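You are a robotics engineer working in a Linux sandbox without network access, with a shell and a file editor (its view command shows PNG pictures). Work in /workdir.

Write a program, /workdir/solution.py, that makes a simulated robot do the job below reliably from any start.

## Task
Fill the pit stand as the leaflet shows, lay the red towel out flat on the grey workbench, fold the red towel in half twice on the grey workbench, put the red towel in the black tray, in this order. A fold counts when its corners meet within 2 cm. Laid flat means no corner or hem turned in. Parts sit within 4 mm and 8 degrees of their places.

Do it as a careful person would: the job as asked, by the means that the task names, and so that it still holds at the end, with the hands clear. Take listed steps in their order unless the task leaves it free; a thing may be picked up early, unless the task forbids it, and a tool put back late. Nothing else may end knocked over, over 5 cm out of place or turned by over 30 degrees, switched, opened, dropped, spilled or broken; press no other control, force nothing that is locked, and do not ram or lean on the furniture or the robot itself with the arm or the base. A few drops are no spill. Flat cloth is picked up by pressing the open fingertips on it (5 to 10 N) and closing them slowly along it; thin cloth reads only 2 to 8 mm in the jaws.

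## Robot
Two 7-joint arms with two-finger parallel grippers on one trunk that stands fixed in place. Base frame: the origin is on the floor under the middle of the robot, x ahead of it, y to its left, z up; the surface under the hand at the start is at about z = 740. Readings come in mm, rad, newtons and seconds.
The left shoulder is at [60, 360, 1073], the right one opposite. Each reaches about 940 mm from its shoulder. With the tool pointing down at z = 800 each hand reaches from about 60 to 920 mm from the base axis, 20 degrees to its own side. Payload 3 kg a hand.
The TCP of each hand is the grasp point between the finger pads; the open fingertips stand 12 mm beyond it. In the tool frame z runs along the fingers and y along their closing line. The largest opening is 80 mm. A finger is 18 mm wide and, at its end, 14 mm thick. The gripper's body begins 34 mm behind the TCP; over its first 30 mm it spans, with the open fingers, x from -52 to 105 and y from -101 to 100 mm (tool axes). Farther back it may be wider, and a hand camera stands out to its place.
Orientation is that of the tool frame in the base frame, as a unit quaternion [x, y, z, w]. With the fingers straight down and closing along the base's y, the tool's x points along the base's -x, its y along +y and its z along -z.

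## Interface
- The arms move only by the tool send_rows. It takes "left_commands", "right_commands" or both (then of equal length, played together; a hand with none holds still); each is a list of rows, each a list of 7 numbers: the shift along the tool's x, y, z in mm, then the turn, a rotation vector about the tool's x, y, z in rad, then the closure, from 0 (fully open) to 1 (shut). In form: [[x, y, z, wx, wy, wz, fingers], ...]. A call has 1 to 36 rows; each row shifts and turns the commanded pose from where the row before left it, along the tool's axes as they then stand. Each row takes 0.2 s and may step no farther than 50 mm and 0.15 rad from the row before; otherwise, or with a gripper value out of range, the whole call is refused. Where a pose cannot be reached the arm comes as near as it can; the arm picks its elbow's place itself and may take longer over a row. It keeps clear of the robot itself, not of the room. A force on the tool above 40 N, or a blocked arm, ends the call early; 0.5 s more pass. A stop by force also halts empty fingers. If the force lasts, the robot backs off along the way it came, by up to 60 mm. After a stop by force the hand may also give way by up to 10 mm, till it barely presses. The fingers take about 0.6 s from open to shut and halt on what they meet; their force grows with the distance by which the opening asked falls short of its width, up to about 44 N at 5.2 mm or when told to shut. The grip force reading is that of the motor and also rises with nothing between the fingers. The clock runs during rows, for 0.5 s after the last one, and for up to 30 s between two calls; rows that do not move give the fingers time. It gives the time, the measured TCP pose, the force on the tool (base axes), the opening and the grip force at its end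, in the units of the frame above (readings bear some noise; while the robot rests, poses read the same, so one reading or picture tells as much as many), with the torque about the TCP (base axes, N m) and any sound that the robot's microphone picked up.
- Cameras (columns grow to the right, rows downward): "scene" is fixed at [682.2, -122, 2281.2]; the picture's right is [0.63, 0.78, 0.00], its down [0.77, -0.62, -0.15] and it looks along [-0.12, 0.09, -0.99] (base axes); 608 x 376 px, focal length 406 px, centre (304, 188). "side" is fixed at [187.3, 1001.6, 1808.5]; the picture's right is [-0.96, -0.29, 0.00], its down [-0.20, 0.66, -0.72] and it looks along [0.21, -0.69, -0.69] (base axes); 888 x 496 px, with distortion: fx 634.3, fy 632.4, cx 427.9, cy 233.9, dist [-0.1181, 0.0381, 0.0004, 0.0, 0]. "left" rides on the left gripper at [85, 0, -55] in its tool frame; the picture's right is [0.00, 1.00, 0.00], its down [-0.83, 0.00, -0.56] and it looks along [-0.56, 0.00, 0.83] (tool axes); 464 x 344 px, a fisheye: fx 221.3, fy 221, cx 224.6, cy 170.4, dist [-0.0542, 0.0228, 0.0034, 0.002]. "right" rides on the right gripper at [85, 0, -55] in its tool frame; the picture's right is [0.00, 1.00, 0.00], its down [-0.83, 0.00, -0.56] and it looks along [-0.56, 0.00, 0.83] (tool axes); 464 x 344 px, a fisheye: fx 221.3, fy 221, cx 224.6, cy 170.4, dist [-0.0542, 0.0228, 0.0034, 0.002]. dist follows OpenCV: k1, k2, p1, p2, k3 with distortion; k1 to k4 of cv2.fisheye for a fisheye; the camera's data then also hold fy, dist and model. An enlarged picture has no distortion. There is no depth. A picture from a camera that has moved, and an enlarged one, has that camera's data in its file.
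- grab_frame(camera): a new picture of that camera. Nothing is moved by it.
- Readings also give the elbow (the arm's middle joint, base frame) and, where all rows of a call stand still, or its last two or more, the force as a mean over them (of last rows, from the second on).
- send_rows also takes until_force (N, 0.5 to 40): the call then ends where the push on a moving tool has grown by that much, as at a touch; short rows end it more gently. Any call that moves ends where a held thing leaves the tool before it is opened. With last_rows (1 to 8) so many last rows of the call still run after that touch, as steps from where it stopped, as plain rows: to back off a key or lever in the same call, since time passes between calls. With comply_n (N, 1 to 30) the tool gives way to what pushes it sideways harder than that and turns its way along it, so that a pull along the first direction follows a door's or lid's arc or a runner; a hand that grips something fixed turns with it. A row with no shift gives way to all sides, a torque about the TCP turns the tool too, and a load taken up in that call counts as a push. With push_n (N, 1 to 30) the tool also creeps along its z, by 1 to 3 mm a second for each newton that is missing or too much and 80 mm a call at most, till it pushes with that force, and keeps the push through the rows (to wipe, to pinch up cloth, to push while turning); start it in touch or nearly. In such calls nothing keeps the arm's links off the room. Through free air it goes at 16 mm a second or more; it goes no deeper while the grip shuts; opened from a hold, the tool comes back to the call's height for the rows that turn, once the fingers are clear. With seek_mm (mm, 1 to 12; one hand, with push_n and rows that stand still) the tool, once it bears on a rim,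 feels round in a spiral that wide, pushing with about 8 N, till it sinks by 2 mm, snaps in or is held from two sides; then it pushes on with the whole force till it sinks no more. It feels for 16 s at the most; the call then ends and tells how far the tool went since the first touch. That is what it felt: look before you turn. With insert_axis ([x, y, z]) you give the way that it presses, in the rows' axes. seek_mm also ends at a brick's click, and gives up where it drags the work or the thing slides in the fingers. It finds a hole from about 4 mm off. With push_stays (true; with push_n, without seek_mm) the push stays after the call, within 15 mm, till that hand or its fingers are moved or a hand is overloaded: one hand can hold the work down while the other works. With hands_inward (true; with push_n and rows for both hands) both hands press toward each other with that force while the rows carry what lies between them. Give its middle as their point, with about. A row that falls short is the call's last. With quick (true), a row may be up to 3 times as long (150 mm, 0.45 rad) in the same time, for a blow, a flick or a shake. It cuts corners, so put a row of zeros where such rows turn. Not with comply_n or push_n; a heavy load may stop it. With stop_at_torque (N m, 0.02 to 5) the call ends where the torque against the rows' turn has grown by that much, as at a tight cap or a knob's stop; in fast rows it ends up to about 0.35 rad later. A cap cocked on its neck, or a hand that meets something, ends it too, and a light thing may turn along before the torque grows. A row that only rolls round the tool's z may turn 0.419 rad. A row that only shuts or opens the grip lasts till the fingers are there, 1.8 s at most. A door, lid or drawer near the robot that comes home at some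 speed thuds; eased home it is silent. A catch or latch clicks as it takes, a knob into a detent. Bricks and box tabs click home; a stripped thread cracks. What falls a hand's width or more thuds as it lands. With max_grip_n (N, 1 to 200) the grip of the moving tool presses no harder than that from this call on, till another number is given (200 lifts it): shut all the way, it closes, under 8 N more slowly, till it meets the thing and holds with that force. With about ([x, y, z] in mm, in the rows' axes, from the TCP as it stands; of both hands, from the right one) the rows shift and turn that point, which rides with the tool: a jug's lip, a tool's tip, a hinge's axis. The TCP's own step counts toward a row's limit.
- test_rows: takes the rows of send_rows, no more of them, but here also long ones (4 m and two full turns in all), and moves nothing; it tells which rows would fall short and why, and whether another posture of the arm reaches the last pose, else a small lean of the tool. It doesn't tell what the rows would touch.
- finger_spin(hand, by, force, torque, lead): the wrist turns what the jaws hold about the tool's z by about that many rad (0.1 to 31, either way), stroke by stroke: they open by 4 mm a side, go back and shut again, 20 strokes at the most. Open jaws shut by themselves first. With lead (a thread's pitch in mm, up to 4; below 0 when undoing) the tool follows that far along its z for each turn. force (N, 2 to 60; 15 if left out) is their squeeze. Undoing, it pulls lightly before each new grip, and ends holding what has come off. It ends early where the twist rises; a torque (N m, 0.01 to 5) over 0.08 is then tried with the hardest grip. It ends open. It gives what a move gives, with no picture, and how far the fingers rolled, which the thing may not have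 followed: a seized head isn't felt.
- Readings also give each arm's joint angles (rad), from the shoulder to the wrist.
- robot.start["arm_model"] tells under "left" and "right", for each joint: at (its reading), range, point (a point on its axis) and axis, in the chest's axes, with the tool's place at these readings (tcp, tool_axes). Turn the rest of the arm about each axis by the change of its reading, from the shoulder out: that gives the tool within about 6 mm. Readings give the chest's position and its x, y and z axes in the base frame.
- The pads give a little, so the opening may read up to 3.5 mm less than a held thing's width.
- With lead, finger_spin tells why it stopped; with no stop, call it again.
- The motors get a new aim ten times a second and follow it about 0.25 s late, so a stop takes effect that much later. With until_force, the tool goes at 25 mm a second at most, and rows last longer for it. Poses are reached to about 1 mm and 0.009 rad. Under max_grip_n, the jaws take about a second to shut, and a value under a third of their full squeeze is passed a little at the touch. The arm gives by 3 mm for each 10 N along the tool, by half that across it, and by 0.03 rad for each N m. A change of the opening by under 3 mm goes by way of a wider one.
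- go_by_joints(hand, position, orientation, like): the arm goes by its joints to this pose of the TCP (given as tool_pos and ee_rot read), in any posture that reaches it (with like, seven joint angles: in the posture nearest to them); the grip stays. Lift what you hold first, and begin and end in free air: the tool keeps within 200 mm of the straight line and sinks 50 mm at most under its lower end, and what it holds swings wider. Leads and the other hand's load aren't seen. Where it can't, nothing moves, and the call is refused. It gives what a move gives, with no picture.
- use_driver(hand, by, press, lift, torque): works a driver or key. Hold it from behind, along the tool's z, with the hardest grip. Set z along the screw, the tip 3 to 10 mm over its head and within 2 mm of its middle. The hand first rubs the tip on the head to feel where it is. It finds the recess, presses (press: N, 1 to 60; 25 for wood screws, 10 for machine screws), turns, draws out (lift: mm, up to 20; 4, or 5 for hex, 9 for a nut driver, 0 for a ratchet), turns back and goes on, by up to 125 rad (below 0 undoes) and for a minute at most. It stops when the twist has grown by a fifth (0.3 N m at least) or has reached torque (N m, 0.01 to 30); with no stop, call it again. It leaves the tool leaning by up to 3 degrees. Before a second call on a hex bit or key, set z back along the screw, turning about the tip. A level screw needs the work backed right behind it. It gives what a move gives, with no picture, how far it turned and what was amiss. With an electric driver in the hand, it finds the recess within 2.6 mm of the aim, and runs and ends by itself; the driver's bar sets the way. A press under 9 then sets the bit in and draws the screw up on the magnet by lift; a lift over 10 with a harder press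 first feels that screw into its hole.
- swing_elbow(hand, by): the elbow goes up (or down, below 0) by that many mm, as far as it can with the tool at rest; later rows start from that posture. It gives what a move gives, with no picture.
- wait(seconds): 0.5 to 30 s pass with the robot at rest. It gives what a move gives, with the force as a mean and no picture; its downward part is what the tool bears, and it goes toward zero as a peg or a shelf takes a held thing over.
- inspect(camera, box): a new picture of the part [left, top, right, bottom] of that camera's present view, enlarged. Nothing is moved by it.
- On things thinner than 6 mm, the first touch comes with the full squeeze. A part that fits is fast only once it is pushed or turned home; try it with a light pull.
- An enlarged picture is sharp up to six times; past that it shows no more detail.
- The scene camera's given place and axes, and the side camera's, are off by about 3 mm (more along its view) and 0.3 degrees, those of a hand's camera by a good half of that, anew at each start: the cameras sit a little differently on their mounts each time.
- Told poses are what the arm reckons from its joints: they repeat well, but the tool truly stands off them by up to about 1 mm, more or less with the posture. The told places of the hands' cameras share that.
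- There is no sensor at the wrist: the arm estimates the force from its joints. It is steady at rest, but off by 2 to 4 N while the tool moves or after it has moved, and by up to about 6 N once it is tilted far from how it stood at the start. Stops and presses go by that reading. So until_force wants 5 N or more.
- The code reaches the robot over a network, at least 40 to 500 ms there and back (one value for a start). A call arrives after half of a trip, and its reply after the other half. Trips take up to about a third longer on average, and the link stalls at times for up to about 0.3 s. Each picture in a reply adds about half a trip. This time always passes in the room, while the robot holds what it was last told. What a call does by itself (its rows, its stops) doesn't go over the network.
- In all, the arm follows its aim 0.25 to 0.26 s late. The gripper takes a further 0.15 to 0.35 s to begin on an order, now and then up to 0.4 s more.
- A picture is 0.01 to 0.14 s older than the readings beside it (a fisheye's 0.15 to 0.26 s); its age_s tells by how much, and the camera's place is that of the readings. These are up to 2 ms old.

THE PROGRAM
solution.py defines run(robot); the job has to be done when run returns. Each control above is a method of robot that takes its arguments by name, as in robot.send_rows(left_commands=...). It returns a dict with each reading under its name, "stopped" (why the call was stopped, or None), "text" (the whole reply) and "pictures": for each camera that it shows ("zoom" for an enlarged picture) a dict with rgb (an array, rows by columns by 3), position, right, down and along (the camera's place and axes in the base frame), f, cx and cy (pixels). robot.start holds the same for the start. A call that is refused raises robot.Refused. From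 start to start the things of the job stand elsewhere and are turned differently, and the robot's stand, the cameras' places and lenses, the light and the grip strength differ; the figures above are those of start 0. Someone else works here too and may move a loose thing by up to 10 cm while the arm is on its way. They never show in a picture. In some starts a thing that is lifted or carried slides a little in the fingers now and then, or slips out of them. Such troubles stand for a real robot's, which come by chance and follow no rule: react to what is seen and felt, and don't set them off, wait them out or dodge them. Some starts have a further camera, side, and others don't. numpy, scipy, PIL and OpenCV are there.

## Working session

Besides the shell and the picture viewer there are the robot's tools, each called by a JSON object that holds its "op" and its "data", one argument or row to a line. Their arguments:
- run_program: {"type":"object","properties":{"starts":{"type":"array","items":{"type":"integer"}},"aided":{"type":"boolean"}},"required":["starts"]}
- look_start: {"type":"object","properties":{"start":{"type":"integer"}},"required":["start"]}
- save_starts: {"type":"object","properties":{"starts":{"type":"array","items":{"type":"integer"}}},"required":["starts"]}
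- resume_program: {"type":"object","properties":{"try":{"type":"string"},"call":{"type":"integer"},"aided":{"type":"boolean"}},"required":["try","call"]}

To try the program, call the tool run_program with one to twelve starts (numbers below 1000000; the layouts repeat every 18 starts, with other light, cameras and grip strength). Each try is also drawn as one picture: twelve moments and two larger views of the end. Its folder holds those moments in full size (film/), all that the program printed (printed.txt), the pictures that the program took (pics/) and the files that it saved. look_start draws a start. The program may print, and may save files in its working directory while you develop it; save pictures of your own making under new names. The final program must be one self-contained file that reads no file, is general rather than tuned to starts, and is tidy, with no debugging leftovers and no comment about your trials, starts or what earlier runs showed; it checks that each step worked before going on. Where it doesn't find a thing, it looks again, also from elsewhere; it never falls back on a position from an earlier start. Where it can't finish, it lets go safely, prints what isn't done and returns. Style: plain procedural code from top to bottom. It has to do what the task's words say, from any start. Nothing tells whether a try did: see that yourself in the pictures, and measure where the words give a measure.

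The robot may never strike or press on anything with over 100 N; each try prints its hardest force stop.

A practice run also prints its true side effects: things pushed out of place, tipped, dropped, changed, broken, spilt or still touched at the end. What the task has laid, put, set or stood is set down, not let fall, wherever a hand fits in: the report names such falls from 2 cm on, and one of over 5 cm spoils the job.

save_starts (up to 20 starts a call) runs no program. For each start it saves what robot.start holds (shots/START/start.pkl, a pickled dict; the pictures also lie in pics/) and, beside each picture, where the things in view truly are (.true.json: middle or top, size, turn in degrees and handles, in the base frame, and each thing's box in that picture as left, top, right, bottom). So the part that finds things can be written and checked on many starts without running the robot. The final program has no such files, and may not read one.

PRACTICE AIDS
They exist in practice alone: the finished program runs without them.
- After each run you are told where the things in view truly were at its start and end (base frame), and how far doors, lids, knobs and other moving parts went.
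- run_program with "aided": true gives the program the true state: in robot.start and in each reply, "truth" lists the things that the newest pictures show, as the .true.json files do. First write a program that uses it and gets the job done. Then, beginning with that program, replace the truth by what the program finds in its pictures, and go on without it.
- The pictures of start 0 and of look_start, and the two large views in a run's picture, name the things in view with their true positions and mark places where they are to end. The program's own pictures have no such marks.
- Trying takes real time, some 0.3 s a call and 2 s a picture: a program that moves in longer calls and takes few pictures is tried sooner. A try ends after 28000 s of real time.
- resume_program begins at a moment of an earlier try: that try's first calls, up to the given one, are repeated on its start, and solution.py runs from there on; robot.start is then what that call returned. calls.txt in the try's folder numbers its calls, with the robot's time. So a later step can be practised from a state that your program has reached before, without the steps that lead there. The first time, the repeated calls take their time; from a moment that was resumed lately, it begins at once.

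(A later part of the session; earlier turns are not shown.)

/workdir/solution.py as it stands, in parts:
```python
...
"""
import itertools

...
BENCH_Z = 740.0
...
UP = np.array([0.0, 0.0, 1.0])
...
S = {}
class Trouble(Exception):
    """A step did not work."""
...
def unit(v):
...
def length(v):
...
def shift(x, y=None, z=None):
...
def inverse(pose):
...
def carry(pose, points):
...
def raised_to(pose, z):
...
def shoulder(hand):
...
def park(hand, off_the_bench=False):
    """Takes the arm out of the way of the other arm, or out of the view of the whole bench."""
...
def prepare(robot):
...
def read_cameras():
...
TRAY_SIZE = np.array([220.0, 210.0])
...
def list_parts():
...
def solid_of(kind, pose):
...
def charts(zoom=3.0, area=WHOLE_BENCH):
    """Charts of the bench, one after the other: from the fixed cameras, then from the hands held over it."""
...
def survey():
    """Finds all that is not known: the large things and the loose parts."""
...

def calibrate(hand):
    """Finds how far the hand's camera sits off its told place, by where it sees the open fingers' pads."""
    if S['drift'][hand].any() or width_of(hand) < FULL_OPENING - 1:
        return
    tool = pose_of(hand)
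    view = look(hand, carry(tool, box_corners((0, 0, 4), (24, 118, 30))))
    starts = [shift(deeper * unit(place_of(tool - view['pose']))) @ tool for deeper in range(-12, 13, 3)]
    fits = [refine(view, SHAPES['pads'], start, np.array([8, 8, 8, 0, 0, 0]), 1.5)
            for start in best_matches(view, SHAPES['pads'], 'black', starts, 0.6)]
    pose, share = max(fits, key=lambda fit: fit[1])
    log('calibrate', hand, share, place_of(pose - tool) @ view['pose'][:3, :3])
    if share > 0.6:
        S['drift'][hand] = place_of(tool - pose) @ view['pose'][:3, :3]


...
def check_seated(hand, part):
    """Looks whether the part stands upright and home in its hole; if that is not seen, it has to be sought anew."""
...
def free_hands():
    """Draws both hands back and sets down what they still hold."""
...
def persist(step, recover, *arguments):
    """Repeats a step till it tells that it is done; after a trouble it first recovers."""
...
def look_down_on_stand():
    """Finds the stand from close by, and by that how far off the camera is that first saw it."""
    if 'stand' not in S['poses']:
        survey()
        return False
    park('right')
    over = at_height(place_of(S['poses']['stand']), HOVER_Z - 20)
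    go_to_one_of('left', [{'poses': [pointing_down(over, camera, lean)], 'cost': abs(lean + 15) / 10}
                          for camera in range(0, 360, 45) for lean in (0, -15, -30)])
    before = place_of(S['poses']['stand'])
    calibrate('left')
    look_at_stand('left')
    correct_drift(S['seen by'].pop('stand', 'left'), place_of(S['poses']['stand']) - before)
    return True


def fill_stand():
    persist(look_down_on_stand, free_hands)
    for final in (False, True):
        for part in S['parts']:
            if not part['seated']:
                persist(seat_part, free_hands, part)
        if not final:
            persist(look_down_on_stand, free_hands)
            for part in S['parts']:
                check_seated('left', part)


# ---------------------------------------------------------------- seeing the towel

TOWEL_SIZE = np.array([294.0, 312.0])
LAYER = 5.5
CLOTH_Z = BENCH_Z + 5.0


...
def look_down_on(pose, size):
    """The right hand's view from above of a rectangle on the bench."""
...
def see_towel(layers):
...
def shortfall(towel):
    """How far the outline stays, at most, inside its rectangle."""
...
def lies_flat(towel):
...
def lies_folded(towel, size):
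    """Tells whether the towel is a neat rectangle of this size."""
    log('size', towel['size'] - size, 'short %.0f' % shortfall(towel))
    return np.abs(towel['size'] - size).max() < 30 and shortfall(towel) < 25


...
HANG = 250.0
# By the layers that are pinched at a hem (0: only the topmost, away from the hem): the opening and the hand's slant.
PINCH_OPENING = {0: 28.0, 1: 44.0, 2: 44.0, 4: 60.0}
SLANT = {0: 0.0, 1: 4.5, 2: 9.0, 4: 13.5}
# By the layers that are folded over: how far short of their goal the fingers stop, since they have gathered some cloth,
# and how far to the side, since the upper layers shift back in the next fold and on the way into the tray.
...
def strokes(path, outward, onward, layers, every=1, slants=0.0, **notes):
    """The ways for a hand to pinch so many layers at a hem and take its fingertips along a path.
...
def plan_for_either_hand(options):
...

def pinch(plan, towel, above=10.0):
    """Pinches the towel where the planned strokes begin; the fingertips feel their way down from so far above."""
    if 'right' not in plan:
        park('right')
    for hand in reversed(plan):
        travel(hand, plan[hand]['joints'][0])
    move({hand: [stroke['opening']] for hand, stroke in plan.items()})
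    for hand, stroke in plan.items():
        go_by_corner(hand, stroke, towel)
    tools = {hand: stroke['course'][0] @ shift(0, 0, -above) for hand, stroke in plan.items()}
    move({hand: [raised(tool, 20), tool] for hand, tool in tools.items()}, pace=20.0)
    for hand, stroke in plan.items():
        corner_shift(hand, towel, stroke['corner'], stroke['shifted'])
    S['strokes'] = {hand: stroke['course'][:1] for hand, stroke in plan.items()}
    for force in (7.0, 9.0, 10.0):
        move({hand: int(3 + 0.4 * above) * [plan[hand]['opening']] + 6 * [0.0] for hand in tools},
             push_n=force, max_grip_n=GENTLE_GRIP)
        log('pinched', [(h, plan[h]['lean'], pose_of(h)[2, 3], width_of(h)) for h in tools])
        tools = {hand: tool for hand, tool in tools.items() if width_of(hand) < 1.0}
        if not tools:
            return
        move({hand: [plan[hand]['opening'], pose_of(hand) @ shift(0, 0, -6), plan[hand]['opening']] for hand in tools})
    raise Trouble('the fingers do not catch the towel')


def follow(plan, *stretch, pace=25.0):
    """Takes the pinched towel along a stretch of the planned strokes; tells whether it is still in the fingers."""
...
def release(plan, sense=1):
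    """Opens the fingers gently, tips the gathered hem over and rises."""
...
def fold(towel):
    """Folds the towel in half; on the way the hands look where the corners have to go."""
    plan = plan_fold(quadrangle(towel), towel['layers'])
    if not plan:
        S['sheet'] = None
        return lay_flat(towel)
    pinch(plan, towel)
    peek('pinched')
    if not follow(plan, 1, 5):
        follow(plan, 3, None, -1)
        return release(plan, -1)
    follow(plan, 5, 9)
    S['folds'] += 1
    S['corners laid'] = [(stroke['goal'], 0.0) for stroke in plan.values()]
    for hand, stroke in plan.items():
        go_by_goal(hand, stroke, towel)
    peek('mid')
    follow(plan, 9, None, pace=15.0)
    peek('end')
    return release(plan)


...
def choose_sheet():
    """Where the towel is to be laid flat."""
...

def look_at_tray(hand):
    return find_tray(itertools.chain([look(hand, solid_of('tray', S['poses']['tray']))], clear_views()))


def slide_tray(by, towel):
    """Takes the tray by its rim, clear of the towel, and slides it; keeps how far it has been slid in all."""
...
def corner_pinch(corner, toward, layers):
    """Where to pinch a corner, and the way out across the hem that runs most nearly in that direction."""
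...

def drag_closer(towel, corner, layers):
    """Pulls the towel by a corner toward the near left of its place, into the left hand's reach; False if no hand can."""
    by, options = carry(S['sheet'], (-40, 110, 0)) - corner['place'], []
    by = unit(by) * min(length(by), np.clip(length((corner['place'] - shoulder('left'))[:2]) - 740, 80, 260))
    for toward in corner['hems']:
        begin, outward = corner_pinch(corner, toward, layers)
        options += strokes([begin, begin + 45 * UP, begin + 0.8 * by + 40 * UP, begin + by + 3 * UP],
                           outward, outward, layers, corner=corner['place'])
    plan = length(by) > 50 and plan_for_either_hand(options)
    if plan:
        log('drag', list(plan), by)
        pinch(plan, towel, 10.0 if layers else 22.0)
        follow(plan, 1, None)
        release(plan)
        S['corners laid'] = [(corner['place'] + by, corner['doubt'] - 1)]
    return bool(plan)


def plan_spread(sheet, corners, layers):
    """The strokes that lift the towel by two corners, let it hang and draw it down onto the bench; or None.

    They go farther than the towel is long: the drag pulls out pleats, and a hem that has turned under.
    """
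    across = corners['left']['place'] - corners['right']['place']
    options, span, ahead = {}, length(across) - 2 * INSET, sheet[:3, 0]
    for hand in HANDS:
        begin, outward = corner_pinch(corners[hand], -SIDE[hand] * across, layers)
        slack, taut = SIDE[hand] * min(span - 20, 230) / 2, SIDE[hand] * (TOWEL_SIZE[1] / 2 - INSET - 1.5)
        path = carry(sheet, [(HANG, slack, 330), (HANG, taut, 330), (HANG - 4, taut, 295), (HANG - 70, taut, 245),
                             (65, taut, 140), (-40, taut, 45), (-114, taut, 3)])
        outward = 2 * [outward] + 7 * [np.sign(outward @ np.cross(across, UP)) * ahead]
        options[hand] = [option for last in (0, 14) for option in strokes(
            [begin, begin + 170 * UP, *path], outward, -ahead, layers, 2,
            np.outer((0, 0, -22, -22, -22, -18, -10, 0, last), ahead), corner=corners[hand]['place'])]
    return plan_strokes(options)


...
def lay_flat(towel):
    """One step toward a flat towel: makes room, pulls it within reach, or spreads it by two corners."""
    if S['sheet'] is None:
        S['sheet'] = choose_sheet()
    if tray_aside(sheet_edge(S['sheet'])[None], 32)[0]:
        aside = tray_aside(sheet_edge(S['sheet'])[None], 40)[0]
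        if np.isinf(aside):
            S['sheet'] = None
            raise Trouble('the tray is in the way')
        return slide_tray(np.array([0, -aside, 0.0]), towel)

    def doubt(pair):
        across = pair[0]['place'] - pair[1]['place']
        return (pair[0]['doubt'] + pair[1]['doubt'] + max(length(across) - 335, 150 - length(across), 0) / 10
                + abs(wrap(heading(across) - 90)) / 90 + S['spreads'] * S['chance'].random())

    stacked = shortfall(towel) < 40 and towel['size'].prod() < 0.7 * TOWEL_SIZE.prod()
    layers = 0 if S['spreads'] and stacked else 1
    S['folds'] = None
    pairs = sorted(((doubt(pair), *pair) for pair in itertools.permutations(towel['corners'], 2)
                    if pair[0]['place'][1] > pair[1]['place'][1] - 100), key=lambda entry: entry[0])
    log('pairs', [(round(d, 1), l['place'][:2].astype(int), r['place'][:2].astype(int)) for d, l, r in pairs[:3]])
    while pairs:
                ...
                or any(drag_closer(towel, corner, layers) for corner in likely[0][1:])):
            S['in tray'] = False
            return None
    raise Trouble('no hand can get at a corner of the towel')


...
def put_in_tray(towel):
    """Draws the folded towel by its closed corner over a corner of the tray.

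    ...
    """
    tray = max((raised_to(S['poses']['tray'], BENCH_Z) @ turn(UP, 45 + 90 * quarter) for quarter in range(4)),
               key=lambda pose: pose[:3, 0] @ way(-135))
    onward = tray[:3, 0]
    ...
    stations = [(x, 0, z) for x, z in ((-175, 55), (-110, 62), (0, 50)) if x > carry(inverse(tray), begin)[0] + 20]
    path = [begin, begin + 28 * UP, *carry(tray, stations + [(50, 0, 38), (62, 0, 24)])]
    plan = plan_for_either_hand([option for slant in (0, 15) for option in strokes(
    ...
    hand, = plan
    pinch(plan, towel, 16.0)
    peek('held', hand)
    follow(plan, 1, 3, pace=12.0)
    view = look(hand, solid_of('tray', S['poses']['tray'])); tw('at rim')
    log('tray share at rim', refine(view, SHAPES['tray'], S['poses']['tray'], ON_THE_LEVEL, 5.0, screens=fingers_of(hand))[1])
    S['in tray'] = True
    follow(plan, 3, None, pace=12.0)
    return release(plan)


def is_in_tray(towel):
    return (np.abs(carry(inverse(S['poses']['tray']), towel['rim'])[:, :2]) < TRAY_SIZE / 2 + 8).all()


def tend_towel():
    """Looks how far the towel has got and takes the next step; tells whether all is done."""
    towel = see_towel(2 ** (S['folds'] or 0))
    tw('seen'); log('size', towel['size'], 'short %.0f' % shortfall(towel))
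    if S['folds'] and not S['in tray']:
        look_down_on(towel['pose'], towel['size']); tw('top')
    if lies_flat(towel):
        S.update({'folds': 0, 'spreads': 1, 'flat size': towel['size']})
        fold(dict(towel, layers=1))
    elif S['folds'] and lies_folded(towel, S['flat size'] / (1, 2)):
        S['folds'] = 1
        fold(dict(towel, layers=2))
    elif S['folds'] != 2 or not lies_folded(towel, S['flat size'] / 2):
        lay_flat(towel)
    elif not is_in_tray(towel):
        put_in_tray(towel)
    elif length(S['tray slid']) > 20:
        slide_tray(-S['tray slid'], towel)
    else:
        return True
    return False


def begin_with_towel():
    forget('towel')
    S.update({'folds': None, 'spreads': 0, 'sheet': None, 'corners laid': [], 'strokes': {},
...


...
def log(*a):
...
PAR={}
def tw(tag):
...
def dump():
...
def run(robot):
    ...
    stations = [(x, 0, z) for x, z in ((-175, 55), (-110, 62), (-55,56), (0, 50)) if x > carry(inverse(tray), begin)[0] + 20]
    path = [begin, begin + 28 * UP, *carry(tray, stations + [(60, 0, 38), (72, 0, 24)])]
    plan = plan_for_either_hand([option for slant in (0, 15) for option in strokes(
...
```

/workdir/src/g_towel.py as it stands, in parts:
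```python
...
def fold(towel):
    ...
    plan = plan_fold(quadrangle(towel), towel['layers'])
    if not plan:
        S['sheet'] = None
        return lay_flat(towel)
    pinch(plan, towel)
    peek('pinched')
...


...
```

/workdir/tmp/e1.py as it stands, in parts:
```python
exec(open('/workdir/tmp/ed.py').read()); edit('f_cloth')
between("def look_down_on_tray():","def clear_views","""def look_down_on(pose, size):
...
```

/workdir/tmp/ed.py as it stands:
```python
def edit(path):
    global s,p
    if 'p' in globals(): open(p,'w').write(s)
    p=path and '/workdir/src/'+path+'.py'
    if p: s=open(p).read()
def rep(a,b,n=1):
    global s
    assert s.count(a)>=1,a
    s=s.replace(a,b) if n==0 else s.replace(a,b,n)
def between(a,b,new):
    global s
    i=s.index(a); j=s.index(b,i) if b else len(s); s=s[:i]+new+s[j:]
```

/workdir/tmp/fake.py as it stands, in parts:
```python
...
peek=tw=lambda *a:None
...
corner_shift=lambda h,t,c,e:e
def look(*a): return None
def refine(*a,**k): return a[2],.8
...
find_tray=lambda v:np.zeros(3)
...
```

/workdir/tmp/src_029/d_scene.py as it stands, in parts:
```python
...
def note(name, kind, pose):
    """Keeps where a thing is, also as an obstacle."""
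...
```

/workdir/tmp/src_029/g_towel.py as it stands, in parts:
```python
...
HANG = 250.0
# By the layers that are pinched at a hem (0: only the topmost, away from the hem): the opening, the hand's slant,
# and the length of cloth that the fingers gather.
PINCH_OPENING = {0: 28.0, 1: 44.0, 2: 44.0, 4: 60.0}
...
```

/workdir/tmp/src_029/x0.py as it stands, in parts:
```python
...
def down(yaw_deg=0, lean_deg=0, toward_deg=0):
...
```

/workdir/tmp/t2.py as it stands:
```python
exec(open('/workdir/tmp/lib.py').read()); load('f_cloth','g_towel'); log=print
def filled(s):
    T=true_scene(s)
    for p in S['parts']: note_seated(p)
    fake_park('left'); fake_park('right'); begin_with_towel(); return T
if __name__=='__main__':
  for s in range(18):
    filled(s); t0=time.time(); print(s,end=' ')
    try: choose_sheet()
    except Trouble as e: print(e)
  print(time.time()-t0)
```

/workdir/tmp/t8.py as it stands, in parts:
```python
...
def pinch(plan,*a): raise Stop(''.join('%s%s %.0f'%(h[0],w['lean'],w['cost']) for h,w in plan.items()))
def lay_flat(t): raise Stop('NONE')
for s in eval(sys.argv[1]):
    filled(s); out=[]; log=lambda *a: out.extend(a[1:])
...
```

```bash
cd /workdir; cat > tmp/e.py <<'E'
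exec(open('/workdir/tmp/ed.py').read())
edit('d_scene')
rep('''def calibrate(hand):''','''def require(*names):
    """Looks for the things unless their places are known."""
    if not all(name in S['poses'] for name in names):
        survey()
    for name in names:
        if name not in S['poses']:
            raise Trouble(f'the {name} is not seen')
    return True


def calibrate(hand):''')
edit('e_stand')
rep('''    if 'stand' not in S['poses']:
        survey()
        return False
    park('right')''','''    require('bench', 'leaflet', 'stand')
    park('right')''')
between('def fill_stand',None,'''def fill_stand():
    """Seats the parts in the leaflet's order, looks them over, and then sees to those that do not sit."""
    persist(look_down_on_stand, free_hands)
    for part in S['parts']:
        with contextlib.suppress(Trouble):
            free_hands()
            persist(seat_part, free_hands, part)
    free_hands()
    persist(look_down_on_stand, free_hands)
    for part in S['parts']:
        if part['seated']:
            check_seated('left', part)
    for part in S['parts']:
        if not part['seated']:
            persist(seat_part, free_hands, part)


''')
edit('a_core')
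rep('import itertools','import contextlib\nimport itertools')
edit('g_towel')
rep('''def look_at_tray(hand):''','''def depth_in_tray(places):
    """How far inside the tray's rim the places are."""
    return (TRAY_SIZE / 2 - np.abs(carry(inverse(S['poses']['tray']), places)[..., :2])).min(-1)


def look_at_tray(hand):''')
between('def drag_closer','def plan_spread','''def drag(towel, corner, layers, path, above):
    """Takes a corner along a path, which is reckoned from where it lies; False if no hand can."""
    options = []
    for toward in corner['hems']:
        begin, outward = corner_pinch(corner, toward, layers)
        options += strokes(begin + [np.zeros(3), *path], outward, outward, layers, corner=corner['place'])
    plan = plan_for_either_hand(options)
    if plan:
        log('drag', list(plan), path[-1])
        pinch(plan, towel, above)
        follow(plan, 1, None)
        release(plan)
        S['corners laid'] = [(corner['place'] + path[-1], corner['doubt'] - 1)]
    return bool(plan)


def drag_closer(towel, corner, layers):
    """Pulls the towel by a corner toward the near left of its place, into the left hand's reach."""
    by = carry(S['sheet'], (-40, 110, 0)) - corner['place']
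    by = unit(by) * min(length(by), np.clip(length((corner['place'] - shoulder('left'))[:2]) - 750, 80, 260))
    return length(by) > 50 and drag(towel, corner, layers, [45 * UP, 0.8 * by + 40 * UP, by + 3 * UP], FEEL_FROM[layers])


def lift_off_tray(towel):
    """Lifts a towel that has come unfolded on the tray, and trails it onto its place."""
    for corner in sorted(towel['corners'], key=lambda corner: corner['doubt'] - abs(depth_in_tray(corner['place'])) / 20):
        by = carry(S['sheet'], (-40, 110, 0)) - corner['place']
        if drag(towel, corner, 0, [300 * UP, 0.3 * by + 300 * UP, by + 10 * UP], 50.0):
            return
    raise Trouble('no hand can take the towel off the tray')


''')
rep('''# By the layers that are pinched at a hem (0: only the topmost, away from the hem): the opening and the hand's slant.''','''# By the layers that are pinched at a hem (0: only the topmost, away from the hem): the opening, the hand's slant,
# and the height from which the fingertips feel their way down.''')
rep('''# By the layers that are folded over''','''FEEL_FROM = {0: 22.0, 1: 10.0, 2: 10.0, 4: 16.0}
# By the layers that are folded over''')
rep("def pinch(plan, towel, above=10.0):","def pinch(plan, towel, above):")
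rep("    pinch(plan, towel)\n","    pinch(plan, towel, FEEL_FROM[towel['layers']])\n")
rep("pinch(plan, towel, 10.0 if layers else 22.0)","pinch(plan, towel, FEEL_FROM[layers])")
rep("pinch(plan, towel, 16.0)","pinch(plan, towel, FEEL_FROM[4])")
rep('''        S['sheet'] = choose_sheet()
''','''        S['sheet'] = choose_sheet()
    S['folds'], S['in tray'] = None, False
    if depth_in_tray(towel['rim']).max() > 20:
        return lift_off_tray(towel)
''')
rep("    S['folds'] = None\n    pairs","    pairs")
rep("            S['in tray'] = False\n            return None","            return None")
rep("stations + [(50, 0, 38), (62, 0, 24)]","stations + [(60, 0, 38), (72, 0, 24)]")
rep('''    tray = max((raised_to(S['poses']['tray'], BENCH_Z)''','''    tray = max((raised_to(S['poses']['tray'], BENCH_Z)''')
between("    peek('held', hand)","def begin_with_towel",'''    peek('held', hand)
    S['in tray'] = True
    follow(plan, 1, 3, pace=12.0)
    with contextlib.suppress(Trouble):
        close_view = look(hand, solid_of('tray', S['poses']['tray'])); tw('at rim')
        moved = find_tray(itertools.chain([close_view], itertools.islice(charts(), len(S['fixed']))))
        if length(moved) > 10:
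            plan[hand]['course'] = shift(moved) @ plan[hand]['course']
    follow(plan, 3, None, pace=12.0)
    return release(plan)


def tend_towel():
    """Looks how far the towel has got and takes the next step; tells whether all is done."""
    towel = see_towel(2 ** (S['folds'] or 0))
    tw('seen'); log('size', towel['size'], 'short %.0f' % shortfall(towel))
    with contextlib.suppress(Trouble):
        find_tray([towel['view']])
    if (S['folds'] or lies_flat(towel)) and not S['in tray']:
        look_down_on(towel['pose'], towel['size']); tw('top')
    if lies_flat(towel):
        S.update({'folds': 0, 'spreads': 1, 'flat size': towel['size']})
        fold(dict(towel, layers=1))
    elif S['folds'] and lies_folded(towel, S['flat size'] / (1, 2)):
        S['folds'] = 1
        fold(dict(towel, layers=2))
    elif S['folds'] != 2 or not lies_folded(towel, S['flat size'] / 2):
        lay_flat(towel)
    elif depth_in_tray(towel['rim']).min() < -8:
        put_in_tray(towel)
    elif length(S['tray slid']) > 20:
        slide_tray(-S['tray slid'], towel)
    else:
        return True
    return False


''')
edit('f_cloth')
rep("return np.abs(towel['size'] - size).max() < 30 and shortfall(towel) < 25","return np.abs(towel['size'] - size).max() < 30 + 20 * S['in tray'] and shortfall(towel) < 25 + 15 * S['in tray']")
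edit(None)
open('/workdir/src/h_run.py','w').write('''# ---------------------------------------------------------------- the job

def what_is_left():
    """The steps that are not done, in their order."""
    parts = [f'seat the {part["name"]}' for part in S['parts'] if not part['seated']]
    steps = ['lay the towel flat', 'fold it once', 'fold it again', 'put it in the tray, with the tray at its place']
    return parts + steps[0 if S.get('folds') is None else S['folds'] + 1:]


def run(robot):
    prepare(robot)
    read_cameras()
    list_parts()
    let_go_safely = free_hands
    try:
        fill_stand()
        persist(require, free_hands, 'tray')
        begin_with_towel()
        let_go_safely = set_towel_down
        persist(tend_towel, set_towel_down)
        print('The stand is filled, and the towel lies folded in the tray.')
    except Trouble as trouble:
        print(f'Stopped, because {trouble}. Not done: {"; ".join(what_is_left())}.')
    with contextlib.suppress(Trouble):
        let_go_safely()
''')
open('/workdir/src/x4.py','w').write('''_run=run
def run(robot):
    pickle.dump(robot.start,open('start.pkl','wb')); PAR['cap']=2000
    try: _run(robot); log('DONE')
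    except Exception as e: log(traceback.format_exc()); print(repr(e))
''')
E
python3 tmp/e.py; ./mk a_core b_cam c_fit d_scene e_stand f_cloth g_towel h_run dev x4; python3 -m pyflakes solution.py 2>&1 | head; sed -i 's/^peek=tw=.*/peek=tw=look_down_on=lambda *a:None/' tmp/fake.py; OMP_NUM_THREADS=1 python3 tmp/fake.py 029_start50 17 20 23 28 39 51 57 60 2>&1 | cut -c1-160; OMP_NUM_THREADS=1 python3 tmp/t8.py "range(9)" > tmp/o1 &  OMP_NUM_THREADS=1 python3 tmp/t8.py "range(9,18)" > tmp/o2; wait; cat tmp/o1 tmp/o2 | cut -c1-130
```

```text
python3.13: No module named pyflakes
-- 17
size [217.52 224.09] short 72
sheet (30, 12) 0 [-220. -140.    5.] 0 aside 80.0 room 43 hand 41
tray slid [  0. -80.   0.]
False
-- 20
size [217.43 224.09] short 72
pairs [(np.float64(3.9), array([ 760, -198]), array([ 790, -419])), (np.float64(6.5), array([ 760, -198]), array([ 575, -337])), (np.float64(7.6), array([ 575, 
drag ['right'] [-117.37   86.68    3.  ]
pinched [('right', (90, 0), np.float64(766.9321813421047), 4)]
False
-- 23
size [311.55 289.88] short 91
pairs [(np.float64(3.2), array([ 801, -158]), array([ 639, -397])), (np.float64(5.3), array([516, -38]), array([ 801, -158])), (np.float64(9.1), array([ 801, -1
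drag ['right'] [-135.56   75.64    3.  ]
pinched [('right', (-90, 0), np.float64(766.9321813421077), 4)]
False
-- 28
size [300. 321.] short 6
pinched [('left', (90, 0), np.float64(766.9321813421045), 4), ('right', (-90, -8), np.float64(766.7187388609359), 4)]
False
-- 39
size [307.85 160.  ] short 8
size [ 7.85 -0.5 ] short 8
pinched [('left', (-90, 22), np.float64(765.1469110206767), 4), ('right', (90, 8), np.float64(766.5176769629961), 4)]
False
-- 51
size [155.81 162.19] short 8
size [-144.19    1.69] short 8
size [5.81 1.69] short 8
pinched [('right', (90, 8), np.float64(777.961392728861), 4)]
False
-- 57
size [165.58 166.81] short 11
size [-134.42    6.31] short 11
size [15.58  6.31] short 11
tray slid [0. 0. 0.]
False
-- 60
size [165.67 166.95] short 10
size [-134.32    6.45] short 10
size [15.67  6.45] short 10
True
0 (30, 12) 0 [-190. -120.    5.] 0 aside 90.0 room 73 hand 36 ahead 1 5 4 r(-90, 0) 4 [ 438. -442.] [720. -10.]
1 (30, 12) 0 [-220.  -70.    5.] 0 aside 10.0 room 43 hand 36 ahead 28 4 4 r(-90, 0) 2 [ 493. -445.] [770. -60.]
2 (30, 12) 0 [-210.  -90.    5.] 0 aside 30.0 room 53 hand 33 ahead 19 3 4 r(-90, 0) 3 [ 489. -363.] [770.  40.]
3 (30, 12) 0 [-200. -160.    5.] -8 aside 90.0 room 43 hand 31 ahead -0 7 7 r(-90, 0) 8 [ 393. -372.] [670.  90.]
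4 (30, 12) 0 [-190. -120.    5.] 0 aside 60.0 room 73 hand 36 ahead 1 5 4 r(-90, -8) 4 [ 435. -437.] [720. -10.]
9 (30, 12) 0 [-190. -140.    5.] 0 aside 150.0 room 73 hand 36 ahead 1 8 6 r(-90, -8) 7 [ 395. -417.] [670.  40.]Traceback (most recent call last):
  File "/workdir/tmp/t8.py", line 16, in <module>
    try: put_in_tray(fake_towel(sheet@shift(75,80,0),(152,160),4))
         ~~~~~~~~~~~^^^^^^^^^^^^^^^^^^^^^^^^^^^^^^^^^^^^^^^^^^^^^^
  File "g_towel", line 406, in put_in_tray
  File "g_towel", line 256, in slide_tray
  File "a_core", line 456, in travel
  File "a_core", line 412, in go_by_joints
  File "a_core", line 357, in call
AttributeError: 'Rb' object has no attribute 'go_by_joints'
Traceback (most recent call last):
  File "/workdir/tmp/t8.py", line 16, in <module>
    try: put_in_tray(fake_towel(sheet@shift(75,80,0),(152,160),4))
         ~~~~~~~~~~~^^^^^^^^^^^^^^^^^^^^^^^^^^^^^^^^^^^^^^^^^^^^^^
  File "g_towel", line 406, in put_in_tray
  File "g_towel", line 256, in slide_tray
  File "a_core", line 456, in travel
  File "a_core", line 412, in go_by_joints
  File "a_core", line 357, in call
AttributeError: 'Rb' object has no attribute 'go_by_joints'
```

```bash
cd /workdir; cat > tmp/e.py <<'E'
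exec(open('/workdir/tmp/ed.py').read())
edit('g_towel')
rep('''    if not plan:
        return slide_tray(np.array([45.0, 0, 0]), towel) if S['tray slid'][0] < 60 else lay_flat(towel)
    hand, = plan
''','''    hand = plan and next(iter(plan))
    cramped = not plan or (plan[hand]['cost'] > 6 and S['tray slid'][0] < 30 and not S['in tray'])
    if cramped:
        return slide_tray(np.array([45.0, 0, 0]), towel) if S['tray slid'][0] < 60 else lay_flat(towel)
''')
edit(None)
E
python3 tmp/e.py; python3 - <<'E'
s=open('/workdir/tmp/t8.py').read()
s=s.replace("for s in eval","def slide_tray(by,t):\n    out.append('SLIDE'); note('tray','tray',shift(by)@S['poses']['tray']); S['tray slid']=S['tray slid']+by; put_in_tray(t)\nfor s in eval")
open('/workdir/tmp/t8.py','w').write(s)
E
OMP_NUM_THREADS=1 python3 tmp/t8.py "(3,5,6,7,8,16,17)" > tmp/o1 &  OMP_NUM_THREADS=1 python3 tmp/t8.py "range(9,16)" > tmp/o2; wait; cat tmp/o1 tmp/o2 | cut -c1-130; ./mk a_core b_cam c_fit d_scene e_stand f_cloth g_towel h_run dev x4
```

```text
3 (30, 12) 0 [-200. -160.    5.] -8 aside 90.0 room 43 hand 31 ahead -0 7 7 SLIDE r(-90, 0) 5 [ 438. -372.] [670.  90.]
5 (30, 12) 0 [-200. -130.    5.] 0 aside 150.0 room 63 hand 34 ahead -1 8 6 SLIDE r(90, -16) 8 [ 442. -421.] [670.  40.]
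6 (30, 12) 0 [-190.  -90.    5.] 0 aside 80.0 room 64 hand 47 ahead 1 6 6 SLIDE r(-90, -16) 5 [ 427. -358.] [670.  40.]
7 (30, 12) 0 [-190. -110.    5.] 0 aside 190.0 room 73 hand 29 ahead 1 5 4 r(-90, -8) 4 [ 438. -439.] [720. -10.]
8 (30, 12) 0 [-210. -140.    5.] 0 aside 170.0 room 53 hand 64 ahead 19 4 4 r(-90, 0) 5 [ 515. -370.] [770.  90.]
16 (30, 12) 0 [-210.  -90.    5.] 0 aside 60.0 room 53 hand 30 ahead 37 6 5 r(-90, -8) 4 [ 436. -416.] [720. -10.]
17 (30, 12) 0 [-190. -110.    5.] 8 aside 130.0 room 53 hand 30 ahead 4 10 6 r(-90, -8) 4 [ 386. -497.] [670. -60.]
9 (30, 12) 0 [-190. -140.    5.] 0 aside 150.0 room 73 hand 36 ahead 1 8 6 SLIDE r(-90, 0) 5 [ 440. -417.] [670.  40.]
10 (30, 12) 0 [-180. -150.    5.] 8 aside 110.0 room 63 hand 20 ahead 3 6 5 SLIDE r(90, -24) 11 [ 439. -387.] [670.  90.]
11 (30, 12) 0 [-190.  -80.    5.] 0 aside 50.0 room 54 hand 35 ahead 1 5 4 r(-90, -8) 4 [ 446. -410.] [720. -10.]
12 (30, 12) 0 [-210. -120.    5.] 0 aside 150.0 room 53 hand 37 ahead 19 4 4 r(-90, 0) 3 [ 500. -396.] [770.  40.]
13 (30, 12) 0 [-200. -110.    5.] 0 aside 40.0 room 63 hand 35 ahead 1 10 7 r(-90, -16) 5 [ 389. -429.] [670. -10.]
14 (30, 12) 0 [-220. -140.    5.] 0 aside 80.0 room 43 hand 41 ahead 5 8 7 SLIDE r(-90, 0) 6 [ 442. -364.] [670.  90.]
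15 (2, 2) 5 [-180. -150.    5.] 8 aside 210.0 room 63 hand 1 ahead -16 10 7 SLIDE r(-90, 8) 6 [ 458. -542.] [670. -60.]
```

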